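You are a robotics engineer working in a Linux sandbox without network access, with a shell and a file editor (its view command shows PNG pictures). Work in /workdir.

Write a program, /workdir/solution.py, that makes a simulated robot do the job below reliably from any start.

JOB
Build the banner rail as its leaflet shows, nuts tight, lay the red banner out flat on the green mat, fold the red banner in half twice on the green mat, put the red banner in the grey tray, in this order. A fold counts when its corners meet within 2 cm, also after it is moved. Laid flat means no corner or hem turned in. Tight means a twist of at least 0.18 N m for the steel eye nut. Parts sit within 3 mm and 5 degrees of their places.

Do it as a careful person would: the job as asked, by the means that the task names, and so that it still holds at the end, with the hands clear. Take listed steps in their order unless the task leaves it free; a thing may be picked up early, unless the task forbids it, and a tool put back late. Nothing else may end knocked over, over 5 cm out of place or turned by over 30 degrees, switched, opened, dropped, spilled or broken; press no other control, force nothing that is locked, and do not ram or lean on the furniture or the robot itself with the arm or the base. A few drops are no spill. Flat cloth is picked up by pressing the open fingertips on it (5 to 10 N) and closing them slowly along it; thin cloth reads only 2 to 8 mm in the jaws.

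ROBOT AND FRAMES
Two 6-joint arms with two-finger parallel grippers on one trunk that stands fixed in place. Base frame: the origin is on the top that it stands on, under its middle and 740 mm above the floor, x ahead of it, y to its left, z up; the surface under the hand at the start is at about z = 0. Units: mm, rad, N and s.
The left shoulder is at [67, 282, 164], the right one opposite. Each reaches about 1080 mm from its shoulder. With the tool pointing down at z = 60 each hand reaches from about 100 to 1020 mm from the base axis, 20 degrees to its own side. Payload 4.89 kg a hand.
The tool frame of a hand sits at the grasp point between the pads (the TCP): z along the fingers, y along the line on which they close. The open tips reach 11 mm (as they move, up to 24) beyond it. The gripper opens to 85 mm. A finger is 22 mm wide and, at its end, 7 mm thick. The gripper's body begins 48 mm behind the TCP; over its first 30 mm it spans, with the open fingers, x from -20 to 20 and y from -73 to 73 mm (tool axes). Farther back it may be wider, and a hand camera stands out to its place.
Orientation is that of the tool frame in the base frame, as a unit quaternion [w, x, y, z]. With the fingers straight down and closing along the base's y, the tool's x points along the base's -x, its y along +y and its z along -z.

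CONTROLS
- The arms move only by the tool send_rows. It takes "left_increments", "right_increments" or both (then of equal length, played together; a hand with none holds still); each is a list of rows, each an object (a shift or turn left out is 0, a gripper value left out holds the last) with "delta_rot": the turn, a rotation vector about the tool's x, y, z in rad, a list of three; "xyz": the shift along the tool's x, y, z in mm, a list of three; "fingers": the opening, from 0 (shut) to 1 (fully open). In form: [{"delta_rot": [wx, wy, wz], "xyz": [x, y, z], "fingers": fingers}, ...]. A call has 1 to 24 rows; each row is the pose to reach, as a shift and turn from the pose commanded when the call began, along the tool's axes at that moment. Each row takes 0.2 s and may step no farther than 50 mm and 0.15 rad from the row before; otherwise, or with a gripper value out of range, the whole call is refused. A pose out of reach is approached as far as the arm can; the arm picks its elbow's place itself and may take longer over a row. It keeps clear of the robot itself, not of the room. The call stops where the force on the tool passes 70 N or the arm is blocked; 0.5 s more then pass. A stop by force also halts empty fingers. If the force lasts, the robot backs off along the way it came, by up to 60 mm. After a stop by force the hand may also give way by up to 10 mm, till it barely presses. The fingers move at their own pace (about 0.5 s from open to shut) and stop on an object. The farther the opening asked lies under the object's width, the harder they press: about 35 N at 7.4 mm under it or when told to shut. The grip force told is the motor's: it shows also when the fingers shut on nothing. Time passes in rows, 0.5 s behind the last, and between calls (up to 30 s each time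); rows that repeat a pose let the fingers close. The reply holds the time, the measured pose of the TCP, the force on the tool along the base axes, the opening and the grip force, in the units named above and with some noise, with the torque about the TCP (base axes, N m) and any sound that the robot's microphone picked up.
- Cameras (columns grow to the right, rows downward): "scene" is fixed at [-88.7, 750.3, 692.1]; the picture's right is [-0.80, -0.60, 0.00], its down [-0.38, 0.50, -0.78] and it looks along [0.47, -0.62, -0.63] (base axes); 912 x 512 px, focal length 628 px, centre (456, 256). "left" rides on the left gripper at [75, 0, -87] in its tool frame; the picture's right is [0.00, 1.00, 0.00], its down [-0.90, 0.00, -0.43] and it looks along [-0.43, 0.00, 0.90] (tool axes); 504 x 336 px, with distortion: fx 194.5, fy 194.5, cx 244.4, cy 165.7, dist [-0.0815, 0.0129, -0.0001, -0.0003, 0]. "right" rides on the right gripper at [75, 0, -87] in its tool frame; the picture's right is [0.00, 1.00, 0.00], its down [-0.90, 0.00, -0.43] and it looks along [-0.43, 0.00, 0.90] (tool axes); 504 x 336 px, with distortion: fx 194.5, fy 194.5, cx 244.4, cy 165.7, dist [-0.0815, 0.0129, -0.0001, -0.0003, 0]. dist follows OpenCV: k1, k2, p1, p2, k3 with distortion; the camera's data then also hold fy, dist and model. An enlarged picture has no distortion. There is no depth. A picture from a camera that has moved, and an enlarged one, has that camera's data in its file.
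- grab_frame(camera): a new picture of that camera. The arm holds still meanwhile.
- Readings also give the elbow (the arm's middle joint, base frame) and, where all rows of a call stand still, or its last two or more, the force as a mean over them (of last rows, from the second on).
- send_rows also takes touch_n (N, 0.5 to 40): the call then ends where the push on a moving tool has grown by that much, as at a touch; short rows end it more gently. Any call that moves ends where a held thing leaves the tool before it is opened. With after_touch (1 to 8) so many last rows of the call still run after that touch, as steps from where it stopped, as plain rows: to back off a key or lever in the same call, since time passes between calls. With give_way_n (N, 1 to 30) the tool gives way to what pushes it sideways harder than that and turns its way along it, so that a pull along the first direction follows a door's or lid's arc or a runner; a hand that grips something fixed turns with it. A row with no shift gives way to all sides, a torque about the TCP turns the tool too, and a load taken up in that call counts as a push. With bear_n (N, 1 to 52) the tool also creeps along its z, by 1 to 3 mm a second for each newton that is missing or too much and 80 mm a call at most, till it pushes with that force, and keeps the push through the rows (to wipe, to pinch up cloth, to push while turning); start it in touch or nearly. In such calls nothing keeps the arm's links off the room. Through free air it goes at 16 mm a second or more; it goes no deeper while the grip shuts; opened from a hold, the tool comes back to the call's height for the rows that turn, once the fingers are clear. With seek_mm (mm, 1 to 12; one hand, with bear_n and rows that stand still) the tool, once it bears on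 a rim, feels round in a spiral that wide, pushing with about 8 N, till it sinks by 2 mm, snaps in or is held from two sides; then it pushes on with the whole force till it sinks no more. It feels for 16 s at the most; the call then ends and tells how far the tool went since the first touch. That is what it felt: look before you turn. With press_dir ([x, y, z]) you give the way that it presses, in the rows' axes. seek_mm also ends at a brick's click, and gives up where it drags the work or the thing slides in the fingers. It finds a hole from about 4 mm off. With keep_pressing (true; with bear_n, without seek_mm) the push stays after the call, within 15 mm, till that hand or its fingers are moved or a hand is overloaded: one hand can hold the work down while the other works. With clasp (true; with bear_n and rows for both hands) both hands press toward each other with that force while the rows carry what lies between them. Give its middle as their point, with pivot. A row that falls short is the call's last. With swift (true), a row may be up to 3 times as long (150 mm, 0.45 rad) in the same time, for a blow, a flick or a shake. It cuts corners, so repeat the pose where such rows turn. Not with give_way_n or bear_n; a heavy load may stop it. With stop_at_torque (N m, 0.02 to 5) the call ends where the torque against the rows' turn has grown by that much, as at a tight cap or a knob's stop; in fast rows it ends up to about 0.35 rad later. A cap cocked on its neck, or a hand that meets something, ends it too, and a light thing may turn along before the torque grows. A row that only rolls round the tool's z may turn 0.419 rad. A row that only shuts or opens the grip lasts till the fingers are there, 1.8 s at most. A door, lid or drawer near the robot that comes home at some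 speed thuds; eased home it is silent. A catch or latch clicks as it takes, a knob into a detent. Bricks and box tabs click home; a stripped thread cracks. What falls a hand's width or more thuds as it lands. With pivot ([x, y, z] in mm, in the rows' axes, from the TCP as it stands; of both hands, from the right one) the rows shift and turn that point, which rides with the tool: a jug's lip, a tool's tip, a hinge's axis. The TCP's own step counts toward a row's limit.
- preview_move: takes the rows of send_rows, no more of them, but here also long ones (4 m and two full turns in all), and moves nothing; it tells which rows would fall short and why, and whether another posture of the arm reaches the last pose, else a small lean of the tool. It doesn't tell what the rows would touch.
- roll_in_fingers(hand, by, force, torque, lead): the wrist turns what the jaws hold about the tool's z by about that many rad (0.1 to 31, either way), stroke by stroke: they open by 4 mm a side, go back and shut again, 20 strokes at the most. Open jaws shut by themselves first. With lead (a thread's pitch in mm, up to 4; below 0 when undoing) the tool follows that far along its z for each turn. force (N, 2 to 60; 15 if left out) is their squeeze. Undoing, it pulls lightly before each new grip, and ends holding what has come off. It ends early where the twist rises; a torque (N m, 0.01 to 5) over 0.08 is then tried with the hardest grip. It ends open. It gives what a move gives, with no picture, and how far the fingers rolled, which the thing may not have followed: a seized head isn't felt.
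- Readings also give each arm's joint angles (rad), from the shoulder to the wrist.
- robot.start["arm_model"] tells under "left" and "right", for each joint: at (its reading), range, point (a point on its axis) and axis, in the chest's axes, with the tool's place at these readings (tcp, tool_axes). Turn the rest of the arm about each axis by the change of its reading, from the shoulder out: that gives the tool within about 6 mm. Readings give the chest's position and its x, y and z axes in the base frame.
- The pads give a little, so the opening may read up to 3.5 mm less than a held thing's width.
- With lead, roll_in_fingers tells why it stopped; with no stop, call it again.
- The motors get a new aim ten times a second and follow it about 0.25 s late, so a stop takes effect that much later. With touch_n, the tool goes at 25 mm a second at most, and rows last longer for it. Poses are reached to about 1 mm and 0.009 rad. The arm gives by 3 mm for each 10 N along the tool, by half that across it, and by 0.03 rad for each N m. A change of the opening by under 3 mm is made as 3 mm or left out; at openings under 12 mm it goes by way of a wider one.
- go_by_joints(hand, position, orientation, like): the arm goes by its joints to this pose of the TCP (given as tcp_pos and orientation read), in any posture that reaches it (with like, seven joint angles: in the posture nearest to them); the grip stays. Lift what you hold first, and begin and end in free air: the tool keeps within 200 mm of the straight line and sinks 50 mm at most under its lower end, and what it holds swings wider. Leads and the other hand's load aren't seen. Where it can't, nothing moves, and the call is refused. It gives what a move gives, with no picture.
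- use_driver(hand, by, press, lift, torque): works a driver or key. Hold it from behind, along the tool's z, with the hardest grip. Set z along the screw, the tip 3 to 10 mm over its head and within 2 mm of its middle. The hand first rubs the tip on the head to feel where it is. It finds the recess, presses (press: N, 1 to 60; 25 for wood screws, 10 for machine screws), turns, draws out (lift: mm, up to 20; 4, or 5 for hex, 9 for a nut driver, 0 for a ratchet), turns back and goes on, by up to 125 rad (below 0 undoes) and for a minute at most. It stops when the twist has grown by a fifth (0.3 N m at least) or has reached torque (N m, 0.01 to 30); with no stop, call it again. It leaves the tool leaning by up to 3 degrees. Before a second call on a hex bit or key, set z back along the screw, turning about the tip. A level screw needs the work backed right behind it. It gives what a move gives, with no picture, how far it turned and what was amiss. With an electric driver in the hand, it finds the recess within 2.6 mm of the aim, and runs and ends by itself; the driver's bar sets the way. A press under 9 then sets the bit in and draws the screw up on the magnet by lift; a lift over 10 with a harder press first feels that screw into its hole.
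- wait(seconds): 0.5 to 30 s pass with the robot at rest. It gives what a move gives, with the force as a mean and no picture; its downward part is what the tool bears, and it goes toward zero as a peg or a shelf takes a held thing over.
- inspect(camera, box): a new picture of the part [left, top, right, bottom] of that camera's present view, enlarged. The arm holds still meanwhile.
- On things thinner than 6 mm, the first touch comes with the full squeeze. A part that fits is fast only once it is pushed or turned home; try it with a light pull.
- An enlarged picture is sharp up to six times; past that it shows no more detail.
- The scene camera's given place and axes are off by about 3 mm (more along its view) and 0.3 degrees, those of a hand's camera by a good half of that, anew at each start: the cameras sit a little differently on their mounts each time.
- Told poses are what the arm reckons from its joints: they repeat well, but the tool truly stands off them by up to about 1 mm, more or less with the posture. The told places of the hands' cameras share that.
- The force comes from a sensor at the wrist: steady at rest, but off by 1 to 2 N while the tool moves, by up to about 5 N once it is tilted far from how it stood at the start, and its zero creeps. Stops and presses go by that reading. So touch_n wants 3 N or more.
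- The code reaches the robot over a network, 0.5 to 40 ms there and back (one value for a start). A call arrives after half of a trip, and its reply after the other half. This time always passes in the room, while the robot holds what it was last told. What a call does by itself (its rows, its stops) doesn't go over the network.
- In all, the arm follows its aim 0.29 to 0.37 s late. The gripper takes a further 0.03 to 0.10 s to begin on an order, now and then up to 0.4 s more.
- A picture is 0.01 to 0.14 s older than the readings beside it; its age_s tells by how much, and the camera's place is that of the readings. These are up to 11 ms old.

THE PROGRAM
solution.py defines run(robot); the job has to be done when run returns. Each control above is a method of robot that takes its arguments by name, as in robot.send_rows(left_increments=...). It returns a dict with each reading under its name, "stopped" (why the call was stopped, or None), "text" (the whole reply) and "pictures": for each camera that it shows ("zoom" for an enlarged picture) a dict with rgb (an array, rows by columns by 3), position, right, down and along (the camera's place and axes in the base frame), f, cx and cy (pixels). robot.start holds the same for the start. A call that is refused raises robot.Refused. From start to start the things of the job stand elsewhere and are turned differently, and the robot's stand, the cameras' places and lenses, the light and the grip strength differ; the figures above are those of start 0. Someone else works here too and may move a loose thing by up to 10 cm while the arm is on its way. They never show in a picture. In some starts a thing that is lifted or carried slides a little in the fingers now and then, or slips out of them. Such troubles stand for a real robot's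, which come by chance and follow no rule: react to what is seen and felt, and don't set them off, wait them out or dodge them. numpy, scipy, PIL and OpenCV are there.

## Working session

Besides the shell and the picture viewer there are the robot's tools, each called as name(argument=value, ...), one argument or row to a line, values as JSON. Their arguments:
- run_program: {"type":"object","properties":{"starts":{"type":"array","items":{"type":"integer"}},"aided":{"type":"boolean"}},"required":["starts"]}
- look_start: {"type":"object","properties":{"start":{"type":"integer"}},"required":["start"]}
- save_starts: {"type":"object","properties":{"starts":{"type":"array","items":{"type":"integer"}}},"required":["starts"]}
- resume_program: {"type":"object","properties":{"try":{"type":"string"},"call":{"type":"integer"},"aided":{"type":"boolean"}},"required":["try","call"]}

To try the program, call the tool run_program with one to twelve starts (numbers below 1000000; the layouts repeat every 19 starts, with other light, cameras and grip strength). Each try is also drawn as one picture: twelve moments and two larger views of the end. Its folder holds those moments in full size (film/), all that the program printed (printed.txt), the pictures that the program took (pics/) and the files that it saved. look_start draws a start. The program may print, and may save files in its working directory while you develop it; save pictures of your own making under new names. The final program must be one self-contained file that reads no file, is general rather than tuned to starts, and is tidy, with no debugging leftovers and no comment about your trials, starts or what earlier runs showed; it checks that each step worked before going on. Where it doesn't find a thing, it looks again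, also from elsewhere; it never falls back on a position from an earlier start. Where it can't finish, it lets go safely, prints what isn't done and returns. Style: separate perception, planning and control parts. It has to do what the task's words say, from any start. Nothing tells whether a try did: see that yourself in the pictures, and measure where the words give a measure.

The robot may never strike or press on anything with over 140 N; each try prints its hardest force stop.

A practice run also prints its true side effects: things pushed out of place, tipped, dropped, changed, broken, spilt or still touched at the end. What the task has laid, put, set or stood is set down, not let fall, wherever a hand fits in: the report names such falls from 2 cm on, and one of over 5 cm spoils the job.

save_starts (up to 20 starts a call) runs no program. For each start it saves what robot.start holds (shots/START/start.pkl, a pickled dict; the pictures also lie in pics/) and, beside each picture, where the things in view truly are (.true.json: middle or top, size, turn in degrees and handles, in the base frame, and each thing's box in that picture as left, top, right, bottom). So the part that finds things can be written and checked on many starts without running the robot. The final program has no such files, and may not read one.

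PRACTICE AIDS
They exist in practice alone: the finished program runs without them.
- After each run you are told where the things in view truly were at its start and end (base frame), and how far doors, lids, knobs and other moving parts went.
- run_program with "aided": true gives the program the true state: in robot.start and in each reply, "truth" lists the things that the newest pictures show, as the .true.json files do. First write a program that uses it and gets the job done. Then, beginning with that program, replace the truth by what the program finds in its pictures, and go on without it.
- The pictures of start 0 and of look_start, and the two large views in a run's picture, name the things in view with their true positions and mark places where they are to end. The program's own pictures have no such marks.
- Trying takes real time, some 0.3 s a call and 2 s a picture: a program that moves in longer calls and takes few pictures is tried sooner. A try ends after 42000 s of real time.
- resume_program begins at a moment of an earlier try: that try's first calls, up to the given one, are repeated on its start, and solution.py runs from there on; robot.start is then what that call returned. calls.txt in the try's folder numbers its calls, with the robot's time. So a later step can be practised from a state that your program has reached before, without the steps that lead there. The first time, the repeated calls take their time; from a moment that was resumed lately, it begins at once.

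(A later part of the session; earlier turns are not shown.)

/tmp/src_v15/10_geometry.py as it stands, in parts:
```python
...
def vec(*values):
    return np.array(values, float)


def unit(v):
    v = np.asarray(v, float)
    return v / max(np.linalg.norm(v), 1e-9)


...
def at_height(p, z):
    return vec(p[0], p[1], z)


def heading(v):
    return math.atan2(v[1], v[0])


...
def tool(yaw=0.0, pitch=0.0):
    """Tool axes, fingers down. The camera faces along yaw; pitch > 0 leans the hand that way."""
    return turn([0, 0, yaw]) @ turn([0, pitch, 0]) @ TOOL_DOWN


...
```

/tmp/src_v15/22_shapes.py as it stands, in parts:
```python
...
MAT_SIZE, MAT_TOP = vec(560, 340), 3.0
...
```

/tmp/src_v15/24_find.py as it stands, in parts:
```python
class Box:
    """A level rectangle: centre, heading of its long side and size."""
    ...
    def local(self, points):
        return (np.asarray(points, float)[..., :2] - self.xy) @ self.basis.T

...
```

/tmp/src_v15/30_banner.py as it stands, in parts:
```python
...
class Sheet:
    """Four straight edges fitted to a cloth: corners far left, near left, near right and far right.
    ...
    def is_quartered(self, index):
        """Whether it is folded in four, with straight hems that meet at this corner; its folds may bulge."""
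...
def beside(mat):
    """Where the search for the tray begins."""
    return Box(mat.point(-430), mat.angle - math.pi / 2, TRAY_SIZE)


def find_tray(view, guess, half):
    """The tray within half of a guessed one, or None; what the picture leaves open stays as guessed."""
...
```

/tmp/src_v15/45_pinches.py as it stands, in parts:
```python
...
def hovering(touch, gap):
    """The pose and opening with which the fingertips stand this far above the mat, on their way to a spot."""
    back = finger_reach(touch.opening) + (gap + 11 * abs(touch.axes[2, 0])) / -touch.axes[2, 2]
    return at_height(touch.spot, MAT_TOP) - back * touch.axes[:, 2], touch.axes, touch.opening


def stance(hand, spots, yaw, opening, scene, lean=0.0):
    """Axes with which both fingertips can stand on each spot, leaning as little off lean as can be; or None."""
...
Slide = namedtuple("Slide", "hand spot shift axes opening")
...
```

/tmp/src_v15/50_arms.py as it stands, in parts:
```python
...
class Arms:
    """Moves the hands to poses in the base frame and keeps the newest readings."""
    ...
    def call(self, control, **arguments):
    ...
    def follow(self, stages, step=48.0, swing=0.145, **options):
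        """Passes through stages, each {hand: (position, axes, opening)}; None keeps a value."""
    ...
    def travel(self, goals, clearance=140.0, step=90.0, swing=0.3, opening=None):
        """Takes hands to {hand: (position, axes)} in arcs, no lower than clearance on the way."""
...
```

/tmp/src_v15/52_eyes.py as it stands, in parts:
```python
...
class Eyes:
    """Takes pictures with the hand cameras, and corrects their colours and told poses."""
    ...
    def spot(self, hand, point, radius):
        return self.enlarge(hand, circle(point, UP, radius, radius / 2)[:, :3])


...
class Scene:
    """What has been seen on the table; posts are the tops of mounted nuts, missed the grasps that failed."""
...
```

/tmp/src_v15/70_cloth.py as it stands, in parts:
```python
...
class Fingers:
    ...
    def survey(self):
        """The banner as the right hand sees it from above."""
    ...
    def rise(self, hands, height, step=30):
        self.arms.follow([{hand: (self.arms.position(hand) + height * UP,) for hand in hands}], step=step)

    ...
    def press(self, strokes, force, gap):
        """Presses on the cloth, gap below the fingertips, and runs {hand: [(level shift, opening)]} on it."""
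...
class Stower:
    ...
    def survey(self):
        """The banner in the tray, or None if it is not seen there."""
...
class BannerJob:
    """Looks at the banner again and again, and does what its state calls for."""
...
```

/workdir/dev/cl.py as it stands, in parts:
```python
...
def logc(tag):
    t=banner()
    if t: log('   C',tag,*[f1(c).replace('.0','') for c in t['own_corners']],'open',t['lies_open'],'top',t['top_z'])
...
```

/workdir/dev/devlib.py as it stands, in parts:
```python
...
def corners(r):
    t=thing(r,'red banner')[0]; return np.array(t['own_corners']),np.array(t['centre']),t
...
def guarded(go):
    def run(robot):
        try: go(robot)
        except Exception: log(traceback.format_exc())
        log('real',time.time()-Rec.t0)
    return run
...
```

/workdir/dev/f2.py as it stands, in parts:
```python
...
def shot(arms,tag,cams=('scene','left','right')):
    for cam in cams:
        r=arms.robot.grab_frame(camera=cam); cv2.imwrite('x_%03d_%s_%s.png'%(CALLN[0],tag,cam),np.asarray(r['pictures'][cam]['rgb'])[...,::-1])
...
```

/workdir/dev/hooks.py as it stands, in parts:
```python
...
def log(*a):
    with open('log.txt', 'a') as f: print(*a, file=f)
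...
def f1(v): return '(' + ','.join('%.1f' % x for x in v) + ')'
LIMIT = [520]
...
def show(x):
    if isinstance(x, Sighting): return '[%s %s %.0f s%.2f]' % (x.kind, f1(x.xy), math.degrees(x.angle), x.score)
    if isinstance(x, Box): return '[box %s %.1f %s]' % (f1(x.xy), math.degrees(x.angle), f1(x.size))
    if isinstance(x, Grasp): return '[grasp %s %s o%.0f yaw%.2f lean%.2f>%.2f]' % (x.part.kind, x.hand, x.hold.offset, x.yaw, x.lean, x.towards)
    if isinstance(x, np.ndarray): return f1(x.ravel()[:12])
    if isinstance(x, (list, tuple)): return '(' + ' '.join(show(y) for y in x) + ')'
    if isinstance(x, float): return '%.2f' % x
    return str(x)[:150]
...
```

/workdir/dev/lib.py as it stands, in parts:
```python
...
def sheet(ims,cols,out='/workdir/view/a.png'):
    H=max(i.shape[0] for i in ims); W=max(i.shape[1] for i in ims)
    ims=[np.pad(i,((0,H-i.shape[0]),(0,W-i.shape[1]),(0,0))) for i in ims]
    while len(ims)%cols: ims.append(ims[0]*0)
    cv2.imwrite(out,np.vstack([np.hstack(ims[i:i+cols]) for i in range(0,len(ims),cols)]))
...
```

```bash
cd /workdir; grep -n "^def \|^class \|^    def " src/45_pinches.py; sed -n '/^def corner_wipes/,/^def /p' src/45_pinches.py; sed -n '/^class Packet/,$p' src/45_pinches.py; sed -n '/^def hovering/,/^def /p' src/45_pinches.py; sed -n '/^class Sheet/,$p' src/30_banner.py
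```

```text
11:class Pinch:
18:    def __init__(self, hand, spot, inward, yaw, axes, opening, drift):
22:    def pull_along(self, way):
25:    def turn_to_partner(self, mat):
32:def on_mat(mat, ahead, left):
36:def ahead_of(mat):
40:def by_tips(tips, axes):
45:def in_reach(hand, tips, axes):
55:def aloft(hand, tips, yaw):
59:def hovering(touch, gap):
65:def stance(hand, spots, yaw, opening, scene, lean=0.0):
75:def pinch_at(hand, spot, inward, scene, opening=44.0, drift=1.0):
86:def leg_pinch(hand, cloth, tip, legs, scene, further=0.0):
97:def corner_pinches(cloth, scene, bunch=None):
114:def heap_pinch(hand, cloth, scene):
127:def leg_toward(tip, point, agreement):
133:def long_hems(cloth, mat):
146:def descent(depth, run):
164:def fold_pinches(sheet, scene):
176:def fold_course(mat):
185:def no_flatter_than(axes, lean):
190:class Flap:
201:    def __init__(self, far, near, held):
208:    def turned(self, slant, angle):
211:    def point(self, place, slant, angle):
215:    def left(self, slant, angle, rise, lean, slack=0.0):
219:    def right(self, slant, angle, rise, bulge=0.0):
223:    def raising(self):
228:    def clamping(self):
231:    def standing(self):
236:    def near_corner(self):
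239:    def laying(self, corner):
254:class Packet:
265:    def __init__(self, sheet):
269:    def point(self, along, inward):
272:    def arching(self, opening):
278:    def knife(self, along, inward, gap=0.8, opening=OPENING):
285:    def entering(self):
290:    def clamping(self):
296:    def hanging(self, tips, way, pitch):
303:    def lifting(self):
308:    def over(self, tray, along, height, pitch):
311:    def laying(self, tray):
325:def slide_between(hands, start, end, scene, opening=30.0):
335:def wrists_apart(one, another):
341:def slide_pair(hands, moves, scene, opening=30.0):
347:def edge_slides(hands, spot, edge, move_at, scene):
356:def swung(points, centre, shift, angle):
360:def scrape_slides(sheet, index, scene):
383:def placing_slides(sheet, scene):
398:def corner_wipes(sheet, scene):
415:def stretch_slides(sheet, scene, avoid, margin):
def corner_wipes(sheet, scene):
    """For each pair of corners, left and right, the wipes out over their tips that are in reach."""
    pairs = []
    for pair in ((0, 3), (1, 2)):
        wipes = []
        for hand, index in zip(HANDS, pair):
            corner, tip = sheet.corners[index], sheet.tips[index]
            out = unit(unit(corner - sheet.corners[index - 1]) + unit(corner - sheet.corners[index - 3]))
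            end = (tip.xy if tip.gap and norm(tip.xy - corner) < 14 else corner) + 4 * out
            shift = out * np.clip(3.2 * sheet.gaps[index], 50, 115)
            axes = stance(hand, [end - shift, end], heading(-out), 0.0, scene)
            if axes is not None:
                wipes.append(Slide(hand, end - shift, shift, axes, 0.0))
        pairs.append(wipes)
    return [wipes for wipes in pairs if wipes]


def stretch_slides(sheet, scene, avoid, margin):
class Packet:
    """The quartered banner. Places are given along its right side from the four corners, and inward.

    The left jaws push the second fold up. The right hand's lower finger goes in beneath it, runs back
    under all four layers like a paper knife, and clamps them at the corners.
    """

    LEAN, SLANT, OPENING = 0.85, 0.95, 44.0
    CLAMPED, PINNED = (24.0, 23.0), (77.0, 92.0)
    HANG = 200.0

    def __init__(self, sheet):
        self.origin, side = sheet.corners[2], sheet.corners[3] - sheet.corners[2]
        self.length, self.along, self.inward = norm(side), unit(side), across(unit(side))

    def point(self, along, inward):
        return self.origin + along * self.along + inward * self.inward

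    def arching(self, opening):
        """The left jaws astride the second fold; the finger on the cloth stays put and bears the load."""
        axes = leaned(tool(heading(self.inward)), heading(self.inward), 0.3)
        return Pinch("left", self.point(self.length - self.PINNED[0] + opening / 2, self.PINNED[1]), -self.along,
                     heading(self.inward), leaned(axes, heading(self.along), 1.2 / (opening + 7)), opening, 1.0)

    def knife(self, along, inward, gap=0.8, opening=OPENING):
        """The right hand's pose with the tip of its lower finger a gap above a place."""
        way = heading(self.along) - self.SLANT
        axes = leaned(tool(way + math.pi / 2), way, self.LEAN)
        tip = at_height(self.point(along, inward), MAT_TOP + 7 * math.sin(self.LEAN) + gap)
        return tip + opening / 2 * axes[:, 1] - finger_reach(opening) * axes[:, 2], axes

    def entering(self):
        """The knife's poses from beyond the fold to the corners."""
        return [self.knife(*place) for place in (
            (self.length + 20, 13), (self.length - 50, 15), (self.length - 85, self.CLAMPED[1]), self.CLAMPED)]

    def clamping(self):
        """Stages in which the jaws close toward the lower finger; the arm, being slower, is sent ahead."""
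        openings = (self.OPENING, 34, 24, 14, 0, 0, 0)
        poses = [self.knife(*self.CLAMPED, 0.8, max(opening, 5)) for opening in openings[1:]]
        return [{"right": (position + 4 * axes[:, 1], axes, opening)} for (position, axes), opening in zip(poses, openings)]

    def hanging(self, tips, way, pitch):
        """A stage in which the packet leaves the jaws against a way, sloping down by pitch."""
        down = -at_height(way, 0) * math.cos(pitch) - UP * math.sin(pitch)
        side, cos, sin = at_height(across(way), 0), math.cos(self.SLANT), math.sin(self.SLANT)
        return {"right": in_reach("right", tips, np.column_stack(
            [-sin * side - cos * down, np.cross(side, down), sin * down - cos * side]))}

    def lifting(self):
        course = (((0, 10), 60, 1.0), ((10, 45), 130, 1.25), ((25, 105), 200, 1.45), ((40, 170), 275, 1.57))
        return [self.hanging(at_height(self.point(*np.add(self.CLAMPED, shift)), height), -self.inward, pitch)
                for shift, height, pitch in course]

    def over(self, tray, along, height, pitch):
        return self.hanging(at_height(tray.point(along, -40), height), tray.basis[0], pitch)

    def laying(self, tray):
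        """Stages that draw the packet along the tray as it comes down."""
        course = [(0, self.HANG + 55)] * 2 + descent(self.HANG, 215) + [(217, 26)]
        return [self.over(tray, run - 112, height, 1.22) for run, height in course]


# ======================================================================================
# Planning: sliding the open banner over the mat
# ======================================================================================

# Fingertips that press on the cloth at spot and move by shift.
Slide = namedtuple("Slide", "hand spot shift axes opening")


def slide_between(hands, start, end, scene, opening=30.0):
    """A slide for the first of these hands that reaches both places, or None."""
    for hand in hands:
        for yaw in ahead_of(scene.mat) - SIDE[hand] * vec(0, 1.57, 0.8, -0.8, -1.57):
            axes = stance(hand, [start, end], yaw, opening, scene)
            if axes is not None:
                return Slide(hand, start, end - start, axes, opening)
    return None


def wrists_apart(one, another):
    """Whether two hands that slide together keep clear of each other."""
    return all(norm(at_height(one.spot - another.spot + share * (one.shift - another.shift), 0)
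                    - (WRIST_TO_TCP + TIP_REACH) * (one.axes[:, 2] - another.axes[:, 2])) > 195 for share in (0, 1))


def slide_pair(hands, moves, scene, opening=30.0):
    """Slides for two hands, each with its start and end, or None if they cannot be made together."""
    slides = [slide_between([hand], *move, scene, opening) for hand, move in zip(hands, moves)]
    return slides if all(slides) and wrists_apart(*slides) else None


def edge_slides(hands, spot, edge, move_at, scene):
    """Slides at the spot and, on a long edge, at another one further along it; or None."""
    if norm(edge) < BANNER_SIZE.mean():
        slide = slide_between(hands, *move_at(spot), scene)
        return slide and [slide]
    pairs = (slide_pair(hands, [move_at(spot), move_at(spot + share * edge)], scene) for share in (0.83, 0.75, 0.67, 0.6, 0.53))
    return next(filter(None, pairs), None)


def swung(points, centre, shift, angle):
    return centre + shift + (points - centre) @ turn(UP * angle)[:2, :2].T


def scrape_slides(sheet, index, scene):
    """Slides that take a corner which is turned under out past the mat's edge, and others that bring it back.

    The turned piece drops behind the edge and catches there. Where room is short, the next corner lags behind.
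    """
    corner, ear, steps = sheet.corners[index], 1.41 * sheet.gaps[index], np.arange(200, 0, -4.0)
    hands = HANDS if index < 2 else HANDS[::-1]
    for behind, beside, lag in ((index ^ 1, 3 - index, 0), (3 - index, index ^ 1, 0), (index ^ 1, 3 - index, 0.5),
                                (index ^ 1, 3 - index, 1)):
        out, edge = unit(corner - sheet.corners[behind]), sheet.corners[beside] - corner
        past = scene.mat.outside(corner + steps[:, None] * out)
        for step in steps[(past > ear + 8) & (past < ear + 22)]:
            motion = corner, step * out, -lag * step * (out @ across(edge)) / norm(edge) ** 2
            if scene.ground_room(swung(corner + np.linspace(0, 1, 12)[:, None] * edge, *motion)).min() > -4:
                moves = [edge_slides(hands, corner - out * (ear + 30) + unit(edge) * 40, edge,
                                     lambda spot: (spot, swung(spot, *motion)), scene),
                         edge_slides(hands, sheet.corners[behind] + out * 45 + unit(edge) * 35, edge,
                                     lambda spot: (swung(spot, *motion), spot - 5 * out), scene)]
                if all(moves):
                    return moves
    return None


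def placing_slides(sheet, scene):
    """Slides that draw the banner by a long side square onto the mat, or None."""
    left, back = scene.mat.local(sheet.corners.mean(0))
    goals = [on_mat(scene.mat, i * BANNER_SIZE[1] / 2 + np.clip(-back, -8, 8), np.clip(left, 0, 40) + j * BANNER_SIZE[0] / 2)
             for i, j in ((1, 1), (-1, 1), (-1, -1), (1, -1))]
    for insets in sorted(((a, b) for a in range(25, 130, 25) for b in range(25, 130, 25)), key=sum):
        moves = [[corners[k] + (inset + 0.7 * sheet.gaps[k]) * unit(corners[3 - k] - corners[k])
                  + (25 + 0.7 * sheet.gaps[k]) * unit(corners[k ^ 1] - corners[k]) for corners in (sheet.corners, goals)]
                 for k, inset in zip((0, 3) if back > 0 else (1, 2), insets)]
        slides = slide_pair(HANDS, moves, scene)
        if slides:
            return slides
    return None


def corner_wipes(sheet, scene):
    """For each pair of corners, left and right, the wipes out over their tips that are in reach."""
    pairs = []
    for pair in ((0, 3), (1, 2)):
        wipes = []
        for hand, index in zip(HANDS, pair):
            corner, tip = sheet.corners[index], sheet.tips[index]
            out = unit(unit(corner - sheet.corners[index - 1]) + unit(corner - sheet.corners[index - 3]))
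            end = (tip.xy if tip.gap and norm(tip.xy - corner) < 14 else corner) + 4 * out
            shift = out * np.clip(3.2 * sheet.gaps[index], 50, 115)
            axes = stance(hand, [end - shift, end], heading(-out), 0.0, scene)
            if axes is not None:
                wipes.append(Slide(hand, end - shift, shift, axes, 0.0))
        pairs.append(wipes)
    return [wipes for wipes in pairs if wipes]


def stretch_slides(sheet, scene, avoid, margin):
    """The side to pull, and slides for both hands that draw it out from the opposite one and keep all on the mat."""
    options = []
    for side in range(4):
        a, b, c, d = np.roll(sheet.corners, 1 - side, 0)
        along, (length, depth) = unit(c - d), np.roll(BANNER_SIZE, side)
        out = -across(along)
        for pull in range(6, 140, 12):
            ends = [(c + d) / 2 + out * (pull + depth) + along * way * length / 2 for way in (-1, 1)]
            overhang = scene.mat.outside(ends + [c + out * pull, d + out * pull]).max()
            cost = (abs(norm(c - d) - length) + sheet.dents[side - 2] + 3 * max(0.0, overhang + 6) + 0.1 * pull
                    + 10 * (side % 2) + 15 * (side == avoid))
            moves = []
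            for corner, end, way, gap in zip((a, b), ends, (-1, 1), np.roll(sheet.gaps, 1 - side)):
                inset = -(margin + 0.7 * gap) * (way * along + out)
                moves.append((corner + inset, end + inset + 2 * way * along))
            options.append((cost, side, sorted(moves, key=lambda move: -move[0] @ (0.5, 1))))
    for _, side, moves in sorted(options, key=lambda option: option[0])[:20]:
        slides = slide_pair(HANDS, moves, scene, 14.0)
        if slides:
            return side, slides
    return None, None
def hovering(touch, gap):
    """The pose and opening with which the fingertips stand this far above the mat, on their way to a spot."""
    back = finger_reach(touch.opening) + (gap + 11 * abs(touch.axes[2, 0])) / -touch.axes[2, 2]
    return at_height(touch.spot, MAT_TOP) - back * touch.axes[:, 2], touch.axes, touch.opening


def stance(hand, spots, yaw, opening, scene, lean=0.0):
class Sheet:
    """Four straight edges fitted to a cloth: corners far left, near left, near right and far right.

    Side k ends at corner k. A corner's gap is the cloth missing there, a side's dent how much it wavers.
    """

    def __init__(self, cloth, mat):
        box = box_round(cloth.plan, cloth.mask)
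        frame = Box(box.xy, mat.angle + wrap(box.angle - mat.angle, math.pi / 2), (0, 0))
        local, self.cloth, self.dents, lines = frame.local(cloth.outline), cloth, [], []
        half = np.ptp(local, axis=0) / 2
        for axis, sign in ((1, -1), (0, 1), (1, 1), (0, -1)):
            along, out = local[:, 1 - axis], sign * local[:, axis]
            edge = (out > 0.3 * half[axis]) & (np.abs(along) < max(half[1 - axis] - 32, 0.5 * half[1 - axis]))
            points = cloth.outline[edge if edge.sum() > 5 else out > 0].astype(np.float32)
            dx, dy, x, y = cv2.fitLine(points, cv2.DIST_HUBER, 2.0, 0.01, 0.01).ravel()
            lines.append((vec(x, y), vec(dx, dy)))
            self.dents.append(float(np.ptp((points - (x, y)) @ vec(-dy, dx))))
        self.corners = np.array([meet(*lines[k], *lines[(k + 1) % 4]) for k in range(4)])
        self.tips = [cloth.tip_near(corner) for corner in self.corners]
        self.gaps = [min(cloth.distance_to(corner), tip.gap or math.inf) for corner, tip in zip(self.corners, self.tips)]
        self.front = len(cloth.printed(cloth.mask)) > 0.08 * cloth.mask.sum()
        self.sides = np.linalg.norm(np.roll(self.corners, 1, 0) - self.corners, axis=1)
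        self.skew = abs(norm(self.corners[0] - self.corners[2]) - norm(self.corners[1] - self.corners[3]))

    def matches(self, size, slack, gap, dent):
        """Whether it is a rectangle of this size (far side first), within these limits."""
        return (np.abs(self.sides - np.tile(size, 2)).max() < slack and self.skew < 2 * slack
                and max(self.gaps) < gap and max(self.dents) < dent)

    def lies_on(self, box, margin=4.0):
        return box.outside(self.corners).max() < margin

    def is_open(self):
        """Whether it lies open with its front up, which is how it folds best and how its print shows the top layer."""
        return self.front and self.matches(BANNER_SIZE, 42, 48, 38)

    def is_flat(self):
        return self.front and self.matches(BANNER_SIZE, 9, EAR_GAP, 9.5)

    def has_even_hems(self):
        """Whether the right side is as long, as straight and as sharp at its corners as a single short hem."""
        return abs(self.sides[3] - BANNER_SIZE[1]) < 18 and max(self.gaps[2:]) < 12 and self.dents[3] < 14

    def juts(self, index):
        """How far lower layers stand out past the two hems of the top layer, whose corner its printed border gives."""
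        cloth, corner = self.cloth, self.corners[index]
        hems = np.array([unit(self.corners[k] - corner) for k in (index - 1, index - 3)])
        border = cloth.printed(np.linalg.norm(cloth.plan.xy - corner, axis=-1) < 90)
        if len(border) < 30:
            return np.full(2, math.inf)
        top = border[np.argsort(border @ hems.sum(0))[:3]].mean(0) - (BORDER_INSET - 1) * hems.sum(0)
        ring = (cloth.outline - top) @ hems.T
        ring = ring[np.abs(ring).max(1) < 40]
        return -vec(*(ring[np.abs(ring[:, 1 - k] - 18) < 10, k].min(initial=40) for k in (0, 1)))

    def is_quartered(self, index):
        """Whether it is folded in four, with straight hems that meet at this corner; its folds may bulge."""
        if not self.matches(BANNER_SIZE / 2 + (2, 0), 32, 30, 40):
            return False
        juts = self.juts(index)
        return (max(self.dents[index], self.dents[index + 1]) < 16 and self.gaps[index] < 12
                and juts.min() > -3 and norm(np.maximum(juts, 0)) < LARGEST_JUT)


# ======================================================================================
# Perception: the tray
# ======================================================================================

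TRAY_SIZE, TRAY_RIM, TRAY_FLOOR = vec(322, 222), 36.0, 4.0


def beside(mat):
    """Where the search for the tray begins."""
    return Box(mat.point(-430), mat.angle - math.pi / 2, TRAY_SIZE)


def find_tray(view, guess, half):
    """The tray within half of a guessed one, or None; what the picture leaves open stays as guessed."""
    plan = Plan(view, guess.xy, half + 220, TRAY_RIM, 4.0)
    hues, grey, light = plan.colours()
    plain = np.abs(hues) < 0.25
    known = view.shows(view.project(np.dstack([plan.xy, np.full(hues.shape, TRAY_RIM)])), past_fingers=True)
    darkest = max(-0.15, np.percentile(np.where(plain & known, light, -1.0)[known], 90) - 0.75) if known.any() else 0.0
    tray = plain & (grey > np.where(light > 0.4, 0.35, 0.6)) & (light > darkest)
    ground = (hues < -0.4) | (plain & (grey < 0.35) & (light > -0.6))
    evidence = (known * (1.0 * tray - ground)).astype(np.float32)
    cut = np.ceil(np.ones(2) * half / plan.pitch).astype(int)
    best = (-math.inf,)
    for turned in np.arange(-0.7, 0.71, 0.035):
        box = Box(guess.xy, guess.angle + turned, TRAY_SIZE)
        edges = [at_height(box.point(*(TRAY_SIZE / 2 - inset) * (i, j)), z)
                 for i in (-1, 1) for j in (-1, 1) for inset, z in ((0, TRAY_RIM), (6, 0.0))]
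        pattern = cv2.fillConvexPoly(np.zeros(hues.shape, np.float32), cv2.convexHull(plan.cast(edges)), 1)
        scores = cv2.matchTemplate(evidence, pattern[cut[1]:-cut[1], cut[0]:-cut[0]], cv2.TM_CCORR)
        shifts = (np.stack(np.meshgrid(*map(np.arange, scores.shape[::-1])), -1) - cut) * plan.pitch
        scores = scores - 1.5 * np.linalg.norm(shifts, axis=-1) - 150 * abs(turned)
        best = max(best, (scores.max(), turned, *((peak(scores) - cut) * plan.pitch)))
    found = Box(guess.xy + best[2:], guess.angle + best[1], TRAY_SIZE)
    within = evidence[found.outside(plan.xy) < 0]
    return found if (within > 0).sum() > 0.2 * within.size and (within < 0).sum() < 0.06 * within.size else None
```

```bash
cd /workdir; cat dev/f4.py dev/f2.py dev/v4.py dev/v6.py dev/n4.py dev/n5.py; ls runs/103_start2038 runs/103_start2038/pics | head -30; tail -12 runs/103_start2038/calls.txt; ls runs/103_start2038/pics | tail -6
```

```text
# full job with logs (after f2)
trace(None,'fit_part','find_bar','find_mat','find_leaflet','calibrate_mount')
trace(Bench,'choose_grasp','lower')
trace(RailBuilder,'fit_strip','fit_spacer','fit_nut','look_at_stud','measure_strip')
def _rail_done(a,r):
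    sc=a[0].scene; log('mat',show(sc.mat),'tray',show(sc.tray)); log('   = RAIL'); LIMIT[0]=a[0].arms.state['time_s']+CLOTH_TIME[0]
CLOTH_TIME=[300]
after(RailBuilder,'build',_rail_done)
def go(robot):
    variants(robot); REAL_RUN(robot); log('DONE')
LIMIT[0]=620
run=guarded(go)

def print(*a, file=None):
    if file is None: log('   PRINT', *a)
    else: file.write(' '.join(map(str, a)) + '\n')
def banner():
    for t in TRUTH.get('now', []):
        if t['name']=='red banner': return t
def corners(): return np.array(banner()['own_corners'],float)
def spread():
    t=banner()
    if not t: return -1
    c=corners(); return max(norm(a-b) for a in c for b in c)
def pairs():
    t=banner()
    if not t: return -1
    c=corners(); d=lambda i,j:norm(c[i]-c[j])
    return min(max(d(0,1),d(2,3)),max(d(0,3),d(1,2)))
def logc(tag):
    t=banner()
    if t: log('   C',tag,*[f1(c).replace('.0','') for c in t['own_corners']],'open',t['lies_open'],'top',t['top_z'])
def after(owner,name,fn):
    f0=getattr(owner,name)
    def _w(*a,**k):
        r=f0(*a,**k); fn(a,r); return r
    setattr(owner,name,_w)
def before(owner,name,fn):
    f0=getattr(owner,name)
    def _w(*a,**k):
        fn(a); return f0(*a,**k)
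    setattr(owner,name,_w)
def showp(p): return '[%s %s in%.0f yaw%.2f]'%(p.hand[0],f1(p.spot),math.degrees(heading(p.inward)),p.yaw)
def _survey(a,r):
    logc('survey'); t=banner(); tag=''
    if t: tag='/S%.0f'%spread() if spread()<80 else '/P%.0f'%pairs() if pairs()<70 else '/o%.2f'%t['lies_open'] if isinstance(t['lies_open'],float) else ''
    log('   = STEP survey area %.2f%s'%(r.area/BANNER_SIZE.prod(),tag))
after(Fingers,'survey',_survey)
after(Sheet,'__init__',lambda a,r:log('   = sheet sides',f1(a[0].sides),'gaps',f1(a[0].gaps),'dents',f1(a[0].dents),'skew %.0f'%a[0].skew,*map(f1,a[0].corners)))
before(Fingers,'pinch',lambda a:log('   = pinch',*map(showp,a[1])))
after(Fingers,'pinch',lambda a,r:logc('pinched %s'%r))
before(Fingers,'unpinch',lambda a:logc('laid'))
before(Fingers,'draw_off',lambda a:logc('laid'))
before(Fingers,'back_off',lambda a:logc('laid'))
after(Folder,'find_flap',lambda a,r:log('   = flap',f1(r.origin),'half %.1f'%r.half,f1(r.places['left']),'P%.0f'%pairs()))
before(Fingers,'slide',lambda a:log('   = slide',*['%s%s+%s'%(s.hand[0],f1(s.spot),f1(s.shift)) for s in a[1]]))
after(Spreader,'smooth',lambda a,r:r and log('   = '+a[0].tried[-1][:3].upper()))
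after(Spreader,'tauten',lambda a,r:logc('taut %.0f'%r))
after(Spreader,'take_first_corner',lambda a,r:log('   = COR'))
after(Spreader,'take_opposite_corner',lambda a,r:log('   = OPP' if r else '   = NOOPP'))
after(Spreader,'take_next_corner',lambda a,r:log('   = NXT%.0f'%math.degrees(a[1].slant) if r else '   = NONXT'))
after(Spreader,'by_hem',lambda a,r:r and log('   = HEM%+d'%a[0].held_side))
after(Spreader,'look_from_left',lambda a,r:(logc('look'),r and log('   = tips',*['%s k%.1f d%.0f'%(f1(t.xy),cornerness(t),norm(at_height(t.xy,4)-a[0].fingers.tips('right'))) for t in r.tips()])))
before(Folder,'first_fold',lambda a:log('   = FLAT'))
before(Folder,'second_fold',lambda a:log('   = FOLD2'))
before(Stower,'stow',lambda a:log('   = STOW'))
after(Stower,'survey',lambda a,r:(logc('tray'),log('   = END/S%.0f'%spread())))
VERB=[0]
_c1=Arms.call
def _call2(self,control,**k):
    r=_c1(self,control,**k)
    if VERB[0] and control=='send_rows': logc('v')
    return r
_call2.__name__='_call'
Arms.call=_call2
for o,n in ((Folder,'first_fold'),(Folder,'second_fold'),(Stower,'stow')):
    before(o,n,lambda a:VERB.__setitem__(0,1))
before(Fingers,'look_over',lambda a:VERB.__setitem__(0,0)); after(Stower,'find_tray',lambda a,r:VERB.__setitem__(0,1))
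def shot(arms,tag,cams=('scene','left','right')):
    for cam in cams:
        r=arms.robot.grab_frame(camera=cam); cv2.imwrite('x_%03d_%s_%s.png'%(CALLN[0],tag,cam),np.asarray(r['pictures'][cam]['rgb'])[...,::-1])
def variants(robot): pass
def go(robot):
    arms=Arms(robot); eyes=Eyes(arms); scene=Scene(); variants(robot)
    arms.travel({'left':(vec(400,400,330),tool(0)),'right':OVERVIEW},330)
    view=eyes.whole('right'); scene.mat=mat=find_mat([view]); scene.leaflet=arms.leaflet=find_leaflet(view,mat)
    scene.tray=find_tray(view,beside(mat),vec(260,200)); log('mat',show(mat),'tray',show(scene.tray))
    scene.rail=Box(on_mat(mat,0,335),0,RAIL_SIZE)
    BannerJob(arms,eyes,scene).do(); log('DONE')
LIMIT[0]=215
run=guarded(go)
after(Folder,'find_near_corner',lambda a,r:log('   = near',f1(r),'drift',f1(r-a[1].near_corner())))
after(Stower,'clamp',lambda a,r:(log('   = WID%.1f'%a[0].arms.width('right')),shot(a[0].arms,'clamped',('right',))))
after(Stower,'raise_fold',lambda a,r:shot(a[0].arms,'arch',('right',)))
before(Packet,'clamping',lambda a:shot(TRUTH['arms'],'under',('right',)))
before(Stower,'stow',lambda a:TRUTH.__setitem__('arms',a[0].arms))
after(BannerJob,'is_stowed',lambda a,r:log('   = STOWED%d'%r))
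before(Fingers,'find_raised_corner',lambda a:TRUTH.__setitem__('ears',[]))
after(Cloth,'tip_near',lambda a,r:TRUTH.get('ears',[]).append(r.gap))
after(Fingers,'find_raised_corner',lambda a,r:(log('   = raised',r,f1(TRUTH['ears'])),r is not None and log('   = EAR')))
import os
def start_no():
    try: return int(os.getcwd().rsplit('start',1)[-1])
    except ValueError: return 0
LIMIT[0]=520
def variants(robot):
    k=start_no()%2
    log('   = VAR%d'%k)
after(Sheet,'juts',lambda a,r:log('   = JUT%.0f,%.0f'%tuple(r)))
# rail only, with misplaced spacers
CLOTH_TIME[0]=0; LIMIT[0]=900
trace(RailBuilder,'feel_strip','seat_rail','has_spacer'); trace(None,'find_spacer')
def _sight(a,r):
    b=a[0]
    if r.any(): log('   = SIGHT',b.held.part.kind,f1(r)); truths('nut','spacer')
after(Bench,'sight_held',_sight)
trace(None,'camera_offset')
# look poses for strip ends near the left base
def go(robot):
    arms=Arms(robot); eyes=Eyes(arms); scene=Scene(); bench=Bench(arms,eyes,scene); bench.overview()
    for x,y in ((189,419),(178,347),(159,322),(188,332),(136,245),(170,400),(150,480),(130,330),(200,480),(100,290)):
        try:
            v=bench.look_down(vec(x,y,9),43); log('   = LOOK',x,y,'ok',f1(arms.position('right')),f1(arms.axes('right')[:,2]))
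        except Mishap as m: log('   = LOOK',x,y,m)
        bench.look_down(vec(400,330,9),43)
run=guarded(go)
runs/103_start2038:
calls.txt
film
film.png
pics
printed.txt
solution.py

runs/103_start2038/pics:
000_left.json
000_left.png
000_right.json
000_right.png
000_scene.json
000_scene.png
001_left.json
001_left.png
002_right.json
002_right.png
004_right.json
004_right.png
006_zoom.json
006_zoom.png
007_zoom.json
007_zoom.png
008_zoom.json
008_zoom.png
009_zoom.json
009_zoom.png
011_zoom.json
368 610.7 s send_rows
369 615.0 s send_rows
370 617.5 s send_rows
371 619.0 s send_rows
372 621.1 s send_rows
373 624.8 s send_rows
374 629.0 s send_rows
375 629.1 s grab_frame
376 633.6 s send_rows
377 636.1 s send_rows
378 638.2 s send_rows
379 638.2 s inspect
413_zoom.json
413_zoom.png
424_right.json
424_right.png
428_zoom.json
428_zoom.png
```

```bash
cd /workdir; for s in 2040 2041; do echo == $s; grep -n -i "stop\|force" runs/103_start$s/calls.txt | grep -v touch | head -10; cat runs/103_start$s/printed.txt; done; head -5 runs/103_start2040/calls.txt; cat runs/103_start2037/printed.txt; sed -n 1,46p src/52_eyes.py
```

```text
== 2040
trying again: the strip did not go on
done: the rail is built and the banner lies folded in the tray
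== 2041
trying again: the lying nut slipped
trying again: a move was cut short: stopped in row 6 (right hand): the held thing left the tool; the commanded pose is now the measured one
trying again: a move was cut short: stopped in row 6 (right hand): the held thing left the tool; the commanded pose is now the measured one
trying again: the banner slipped out of the left hand
done: the rail is built and the banner lies folded in the tray
1 0.1 s grab_frame
2 0.1 s grab_frame
3 2.9 s send_rows
4 2.9 s grab_frame
5 4.6 s send_rows
trying again: the lying nut slipped
trying again: a move was cut short: stopped in row 8 (right hand): the held thing left the tool; the commanded pose is now the measured one
trying again: the standing nut slipped
trying again: a move was cut short: stopped in row 6 (right hand): the held thing left the tool; the commanded pose is now the measured one
trying again: the fingers missed the lying nut
trying again: the fingers missed the lying nut
trying again: the lying nut is no longer where it was seen
trying again: the lying nut is no longer where it was seen
trying again: the lying nut is no longer where it was seen
trying again: the fingers missed the lying nut
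trying again: the lying nut is no longer where it was seen
trying again: the lying nut is no longer where it was seen
not done: the rail, and laying out, folding and putting away the banner (an eye nut is not tight)

# ======================================================================================
# Control: looking round
# ======================================================================================

class Eyes:
    """Takes pictures with the hand cameras, and corrects their colours and told poses."""

    def __init__(self, arms):
        self.arms = arms
        self.mount = {hand: np.zeros(6) for hand in HANDS}
        self.offset = {hand: np.zeros(3) for hand in HANDS}
        self.gains = {hand: np.ones(3) for hand in HANDS}
        self.sample = {hand: (self.whole(hand), arms.position(hand), arms.axes(hand)) for hand in HANDS}
        self.gains = {hand: white_balance(self.sample[hand][0].rgb) for hand in HANDS}

    def corrected(self, hand, picture):
        rgb = balanced(np.asarray(picture["rgb"])[:, :, :3], self.gains[hand])
        return View({**picture, "rgb": rgb, "position": picture["position"] - self.offset[hand]}, self.mount[hand])

    def whole(self, hand):
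        return self.corrected(hand, self.arms.call("grab_frame", camera=hand)["pictures"][hand])

    def pixels_of(self, hand, points):
        """Where points lie in the hand camera's present view."""
        view, position, axes = self.sample[hand]
        return view.project((points - self.arms.position(hand)) @ self.arms.axes(hand) @ axes.T + position)

    def enlarge(self, hand, points):
        pixels = self.pixels_of(hand, np.array(points, float))
        size = np.array(self.sample[hand][0].rgb.shape[1::-1])
        low = np.clip(pixels.min(0), 0, size - 40)
        high = np.clip(pixels.max(0), low + 30, size)
        reply = self.arms.call("inspect", camera=hand, box=[*low.tolist(), *high.tolist()])
        return self.corrected(hand, reply["pictures"]["zoom"])

    def area(self, hand, centre, half, z=0.0):
        return self.enlarge(hand, [at_height(centre + half * vec(i, j), z) for i in (-1, 1) for j in (-1, 1)])

    def spot(self, hand, point, radius):
        return self.enlarge(hand, circle(point, UP, radius, radius / 2)[:, :3])


PART_RADII = {"flat spacer": 9.0, "tipped spacer": 11.0, "lying nut": 20.0, "standing nut": 15.0}
```

```bash
cd /workdir; cat > dev/w2.py <<'EOF'
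# resume at the end: look at the corner in the tray from the side, wipe it down
def thing(name):
    return next(t for t in TRUTH['now'] if t['name']==name)
def go(robot):
    LIMIT[0]=robot.start['time_s']+200
    arms=Arms(robot); eyes=Eyes(arms); scene=Scene()
    r=arms.call('grab_frame',camera='scene')
    for t in TRUTH['now']:
        if 'tray' in t['name'] or 'mat' in t['name']: log({k:v for k,v in t.items() if k!='box'})
    logc('start')
    m=thing('green mat'); scene.mat=Box(vec(*m.get('centre',m.get('top'))[:2]),math.pi/2,MAT_SIZE)
    scene.tray=beside(scene.mat)
    job=BannerJob(arms,eyes,scene); job.stower.find_tray(); log('tray',show(scene.tray))
    cloth=job.stower.survey(); sheet=Sheet(cloth,scene.tray)
    log('local',*[f1(scene.tray.local(c)) for c in corners()])
    shot(arms,'before',('scene','right'))
    corner=sheet.corners[0]
    out=unit(unit(corner-sheet.corners[-1])+unit(corner-sheet.corners[1]))
    start,end=corner-60*out,corner-4*out
    axes=stance('right',[start,end],heading(-out),0.0,scene)
    log('axes',axes, 'corner',f1(corner),f1(out))
    if axes is None: axes=tool(heading(-out))
    w=Slide('right',start,end-start,axes,0.0)
    arms.travel({'right':hovering(w,76)[:2]},130,opening=20)
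    cv2.imwrite('x_close.png',eyes.spot('right',at_height(corner,10),60).rgb[...,::-1].astype(np.uint8))
    arms.follow([{'right':hovering(w,15)}],step=25); arms.call('grab_frame',camera='right'); logc('down')
    for share in (0.5,1):
        arms.follow([{'right':hovering(w._replace(spot=w.spot+share*w.shift),15)}],step=15); arms.call('grab_frame',camera='right'); logc('wipe')
    job.fingers.press({'right':[]},6.0,6.0); arms.call('grab_frame',camera='right'); logc('pressed')
    job.fingers.rise(['right'],50)
    arms.call('wait',seconds=2)
    cloth=job.stower.survey(); sheet=Sheet(cloth,scene.tray); log(sheet.is_quartered(0))
    shot(arms,'after',('scene','right'))
run=guarded(go)
EOF
dev/build.sh f2 w2; sed -n '/^def stance/,/^def /p' src/45_pinches.py
```

```text
def stance(hand, spots, yaw, opening, scene, lean=0.0):
    """Axes with which both fingertips can stand on each spot, leaning as little off lean as can be; or None."""
    for change in (0, 0.12, -0.12, 0.24, -0.24, 0.36, -0.36, 0.48, -0.48, 0.6, -0.6):
        poses = [by_tips(at_height(spot, MAT_TOP), tool(yaw, lean + change)) for spot in spots]
        if all(reach_margin(hand, *pose) > 4 and norm(pose[0][:2] - ARM_BASE[hand]) > NEAREST_REACH
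               and scene.hand_room(*pose, opening) > 8 and abs(wrist_roll(hand, *pose)) < 2.9 for pose in poses):
            return poses[0][1]
    return None


def pinch_at(hand, spot, inward, scene, opening=44.0, drift=1.0):
```

resume_program(
  try="103_start2038",
  call=379,
  aided=true,
)

```text
start 2038: the program ran to its end; ended at 655 s after 25 calls; force stops 0; side effects: none; picture: runs/105_start2038/film.png
truly, at the start (base frame, mm): black clamp strip middle [384.0, 306.0, 5.0], turned 0.0 degrees; white nylon spacer middle [284.0, 445.0, 5.0], turned 137.0 degrees; white nylon spacer middle [442.0, 401.0, 5.0], turned 87.0 degrees; steel eye nut middle [171.0, 362.0, 8.0], turned -104.0 degrees; steel eye nut middle [281.0, 382.0, 8.0], turned -63.0 degrees; red banner middle [353.0, -125.0, 26.0], its own corners [[233.0, -179.0, 4.0], [344.0, -186.0, 4.0], [462.0, -229.0, 18.0], [304.0, -120.0, 53.0]], 21% lying open; green mat top [372.0, -100.0, 3.0], turned -90.0 degrees; grey tray top [332.0, -533.0, 4.0], turned -93.0 degrees; banner rail leaflet middle [648.0, 210.0, 133.0], turned -90.0 degrees; banner rail middle [372.0, 235.0, 29.0], turned 0.0 degrees
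truly, at the end (base frame, mm): black clamp strip middle [372.0, 235.0, 28.0], turned 0.0 degrees; steel eye nut middle [487.0, 234.0, 63.0], turned -1.0 degrees; steel eye nut middle [257.0, 236.0, 63.0], turned 1.0 degrees; red banner middle [360.0, -539.0, 9.0], its own corners [[458.0, -610.0, 7.0], [454.0, -610.0, 10.0], [464.0, -605.0, 10.0], [458.0, -612.0, 5.0]], 26% lying open; green mat top [372.0, -100.0, 3.0], turned -90.0 degrees; grey tray top [332.0, -533.0, 4.0], turned -93.0 degrees; banner rail middle [372.0, 235.0, 29.0], turned 0.0 degrees; grey tray middle [332.0, -533.0, 18.0], turned -93.0 degrees; banner rail leaflet middle [648.0, 210.0, 133.0], turned -90.0 degrees
```

```bash
cd /workdir; cat runs/105_start2038/log.txt | cut -c1-230; ls runs/105_start2038/*.png; cat dev/pk.py
```

```text
1   pic 001___init__
2   pic 002___init__
3   pic 003_go
{'name': 'green mat', 'top': [372.0, -100.0, 3.0], 'size': [560.0, 340.0], 'yaw': -90.0}
{'name': 'grey tray', 'top': [332.0, -533.0, 4.0], 'size': [214.0, 314.0], 'yaw': -93.0}
{'name': 'grey tray', 'centre': [332.0, -533.0, 18.0], 'size': [220.0, 320.0, 35.0], 'yaw': -93.0, 'tilt': 0, 'foot_top_z': [0.0, 35.0]}
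   C start (458,-610,7) (442,-599,28) (462,-598,29) (458,-611,5) open 0.26 top 29.0
4 639.5 look_over<find_tray  l(402.0,340.2,279.7) F(0.4,-0.3,-0.2) T0.03 j-0.16 w44.1 r(412.4,-530.2,339.8) F(-0.1,0.5,-0.7) T-0.02 j-0.67 w44.1 
5   pic 004_find_tray
tray [box (335.1,-534.1) -4.0 (322.0,222.0)]
6 640.7 look_over<survey  l(402.1,340.1,279.8) F(0.2,-0.4,-0.2) T0.02 j-0.16 w44.1 r(385.1,-534.1,299.8) F(0.0,0.5,0.1) T0.00 j-0.74 w44.1 
7   pic 005_survey
   C tray (458,-610,7) (442,-599,28) (462,-598,29) (458,-611,5) open 0.26 top 29.0
   = END/S30
   = sheet sides (217.8,126.9,223.5,138.7) gaps (3.6,3.3,1.8,2.3) dents (2.3,3.2,19.0,1.1) skew 5 (464.4,-608.2) (478.8,-482.1) (256.3,-460.5) (246.8,-598.8)
local (128.2,-67.0) (111.5,-57.1) (131.3,-54.7) (128.3,-68.0)
axes None corner (464.4,-608.2) (0.6,-0.8)
8 643.4 go<run  r(425.2,-561.9,102.5) F(0.0,0.4,-0.2) T0.00 j-3.00 w19.9 
9   pic 006_go
10 644.7 go<run  r(425.2,-562.0,42.2) F(-0.5,0.2,0.2) T0.00 j-3.00 w0.0 
11   pic 007_go
   C down (458,-610,7) (442,-599,28) (462,-598,29) (458,-611,5) open 0.26 top 29.0
12 645.9 go<run  r(443.2,-584.0,41.9) F(-0.8,0.6,-0.3) T-0.03 j-3.01 w0.0 
13   pic 008_go
   C wipe (458,-610,7) (452,-609,18) (465,-604,16) (458,-612,5) open 0.26 top 27.0
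14 647.0 go<run  r(462.2,-605.1,42.1) F(-0.6,0.7,-0.2) T-0.02 j-3.02 w0.0 
15   pic 009_go
   C wipe (458,-610,7) (454,-610,12) (465,-604,10) (458,-612,5) open 0.26 top 27.0
16 648.7 press<go bear_n=6 r(461.9,-604.9,32.5) F(-0.4,0.3,0.9) T-0.01 j-3.02 w0.0 
17   pic 010_go
   C pressed (458,-610,5) (454,-610,6) (464,-605,6) (458,-612,4) open 0.26 top 27.0
18 649.8 rise<go  r(462.3,-604.9,81.5) F(-0.4,0.2,-0.5) T-0.02 j-3.02 w0.0 
19 652.3 go<run seconds=2 l(402.1,340.1,279.8) F(0.1,-0.3,-0.2) T0.03 j-0.16 w44.1 r(462.2,-604.8,81.2) F(-0.5,0.2,-0.8) T-0.02 j-3.02 w0.0 
20 655.0 look_over<survey  l(402.1,340.1,279.8) F(0.2,-0.3,-0.4) T0.02 j-0.16 w44.1 r(384.1,-535.3,300.1) F(-0.3,0.2,-0.1) T-0.04 j-0.74 w44.5 
21   pic 011_survey
   C tray (458,-610,7) (454,-610,10) (464,-605,10) (458,-612,5) open 0.26 top 27.0
   = END/S11
   = sheet sides (216.1,126.2,223.9,139.1) gaps (1.5,3.7,2.8,2.2) dents (2.4,2.6,20.1,1.5) skew 7 (462.7,-607.8) (479.6,-482.7) (256.9,-459.9) (246.8,-598.6)
True
real 1121.1678698062897
runs/105_start2038/film.png
runs/105_start2038/x_007_before_right.png
runs/105_start2038/x_007_before_scene.png
runs/105_start2038/x_021_after_right.png
runs/105_start2038/x_021_after_scene.png
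runs/105_start2038/x_close.png
import sys,cv2,numpy as np,glob,os,pickle
def sheet(files,cols=3,scale=1.0,out='/workdir/view/a.png'):
    ims=[]
    for f in files:
        if f.endswith('.pkl'):
            d=pickle.load(open(f,'rb')); im=(cv2.imdecode(d['pic']['png'],1) if 'png' in d['pic'] else d['pic']['rgb'])[:,:,::-1].copy()
        else: im=cv2.imread(f)
        im=cv2.resize(im,(int(504*scale),int(504*scale*im.shape[0]/im.shape[1])),interpolation=cv2.INTER_AREA if scale<=1 else cv2.INTER_CUBIC)
        tag=[p for p in f.split('/') if 'start' in p]
        cv2.putText(im,(tag[0].split('start')[1] if tag else '')+' '+os.path.basename(f)[:-4],(4,14),0,0.45,(0,255,255),1)
        ims.append(im)
    H=max(i.shape[0] for i in ims)
    ims=[np.pad(i,((0,H-i.shape[0]),(0,0),(0,0))) for i in ims]
    while len(ims)%cols: ims.append(ims[0]*0)
    cv2.imwrite(out,np.vstack([np.hstack(ims[i:i+cols]) for i in range(0,len(ims),cols)]))
if __name__=='__main__':
    sheet(sys.argv[3:],int(sys.argv[1]),float(sys.argv[2]))
```

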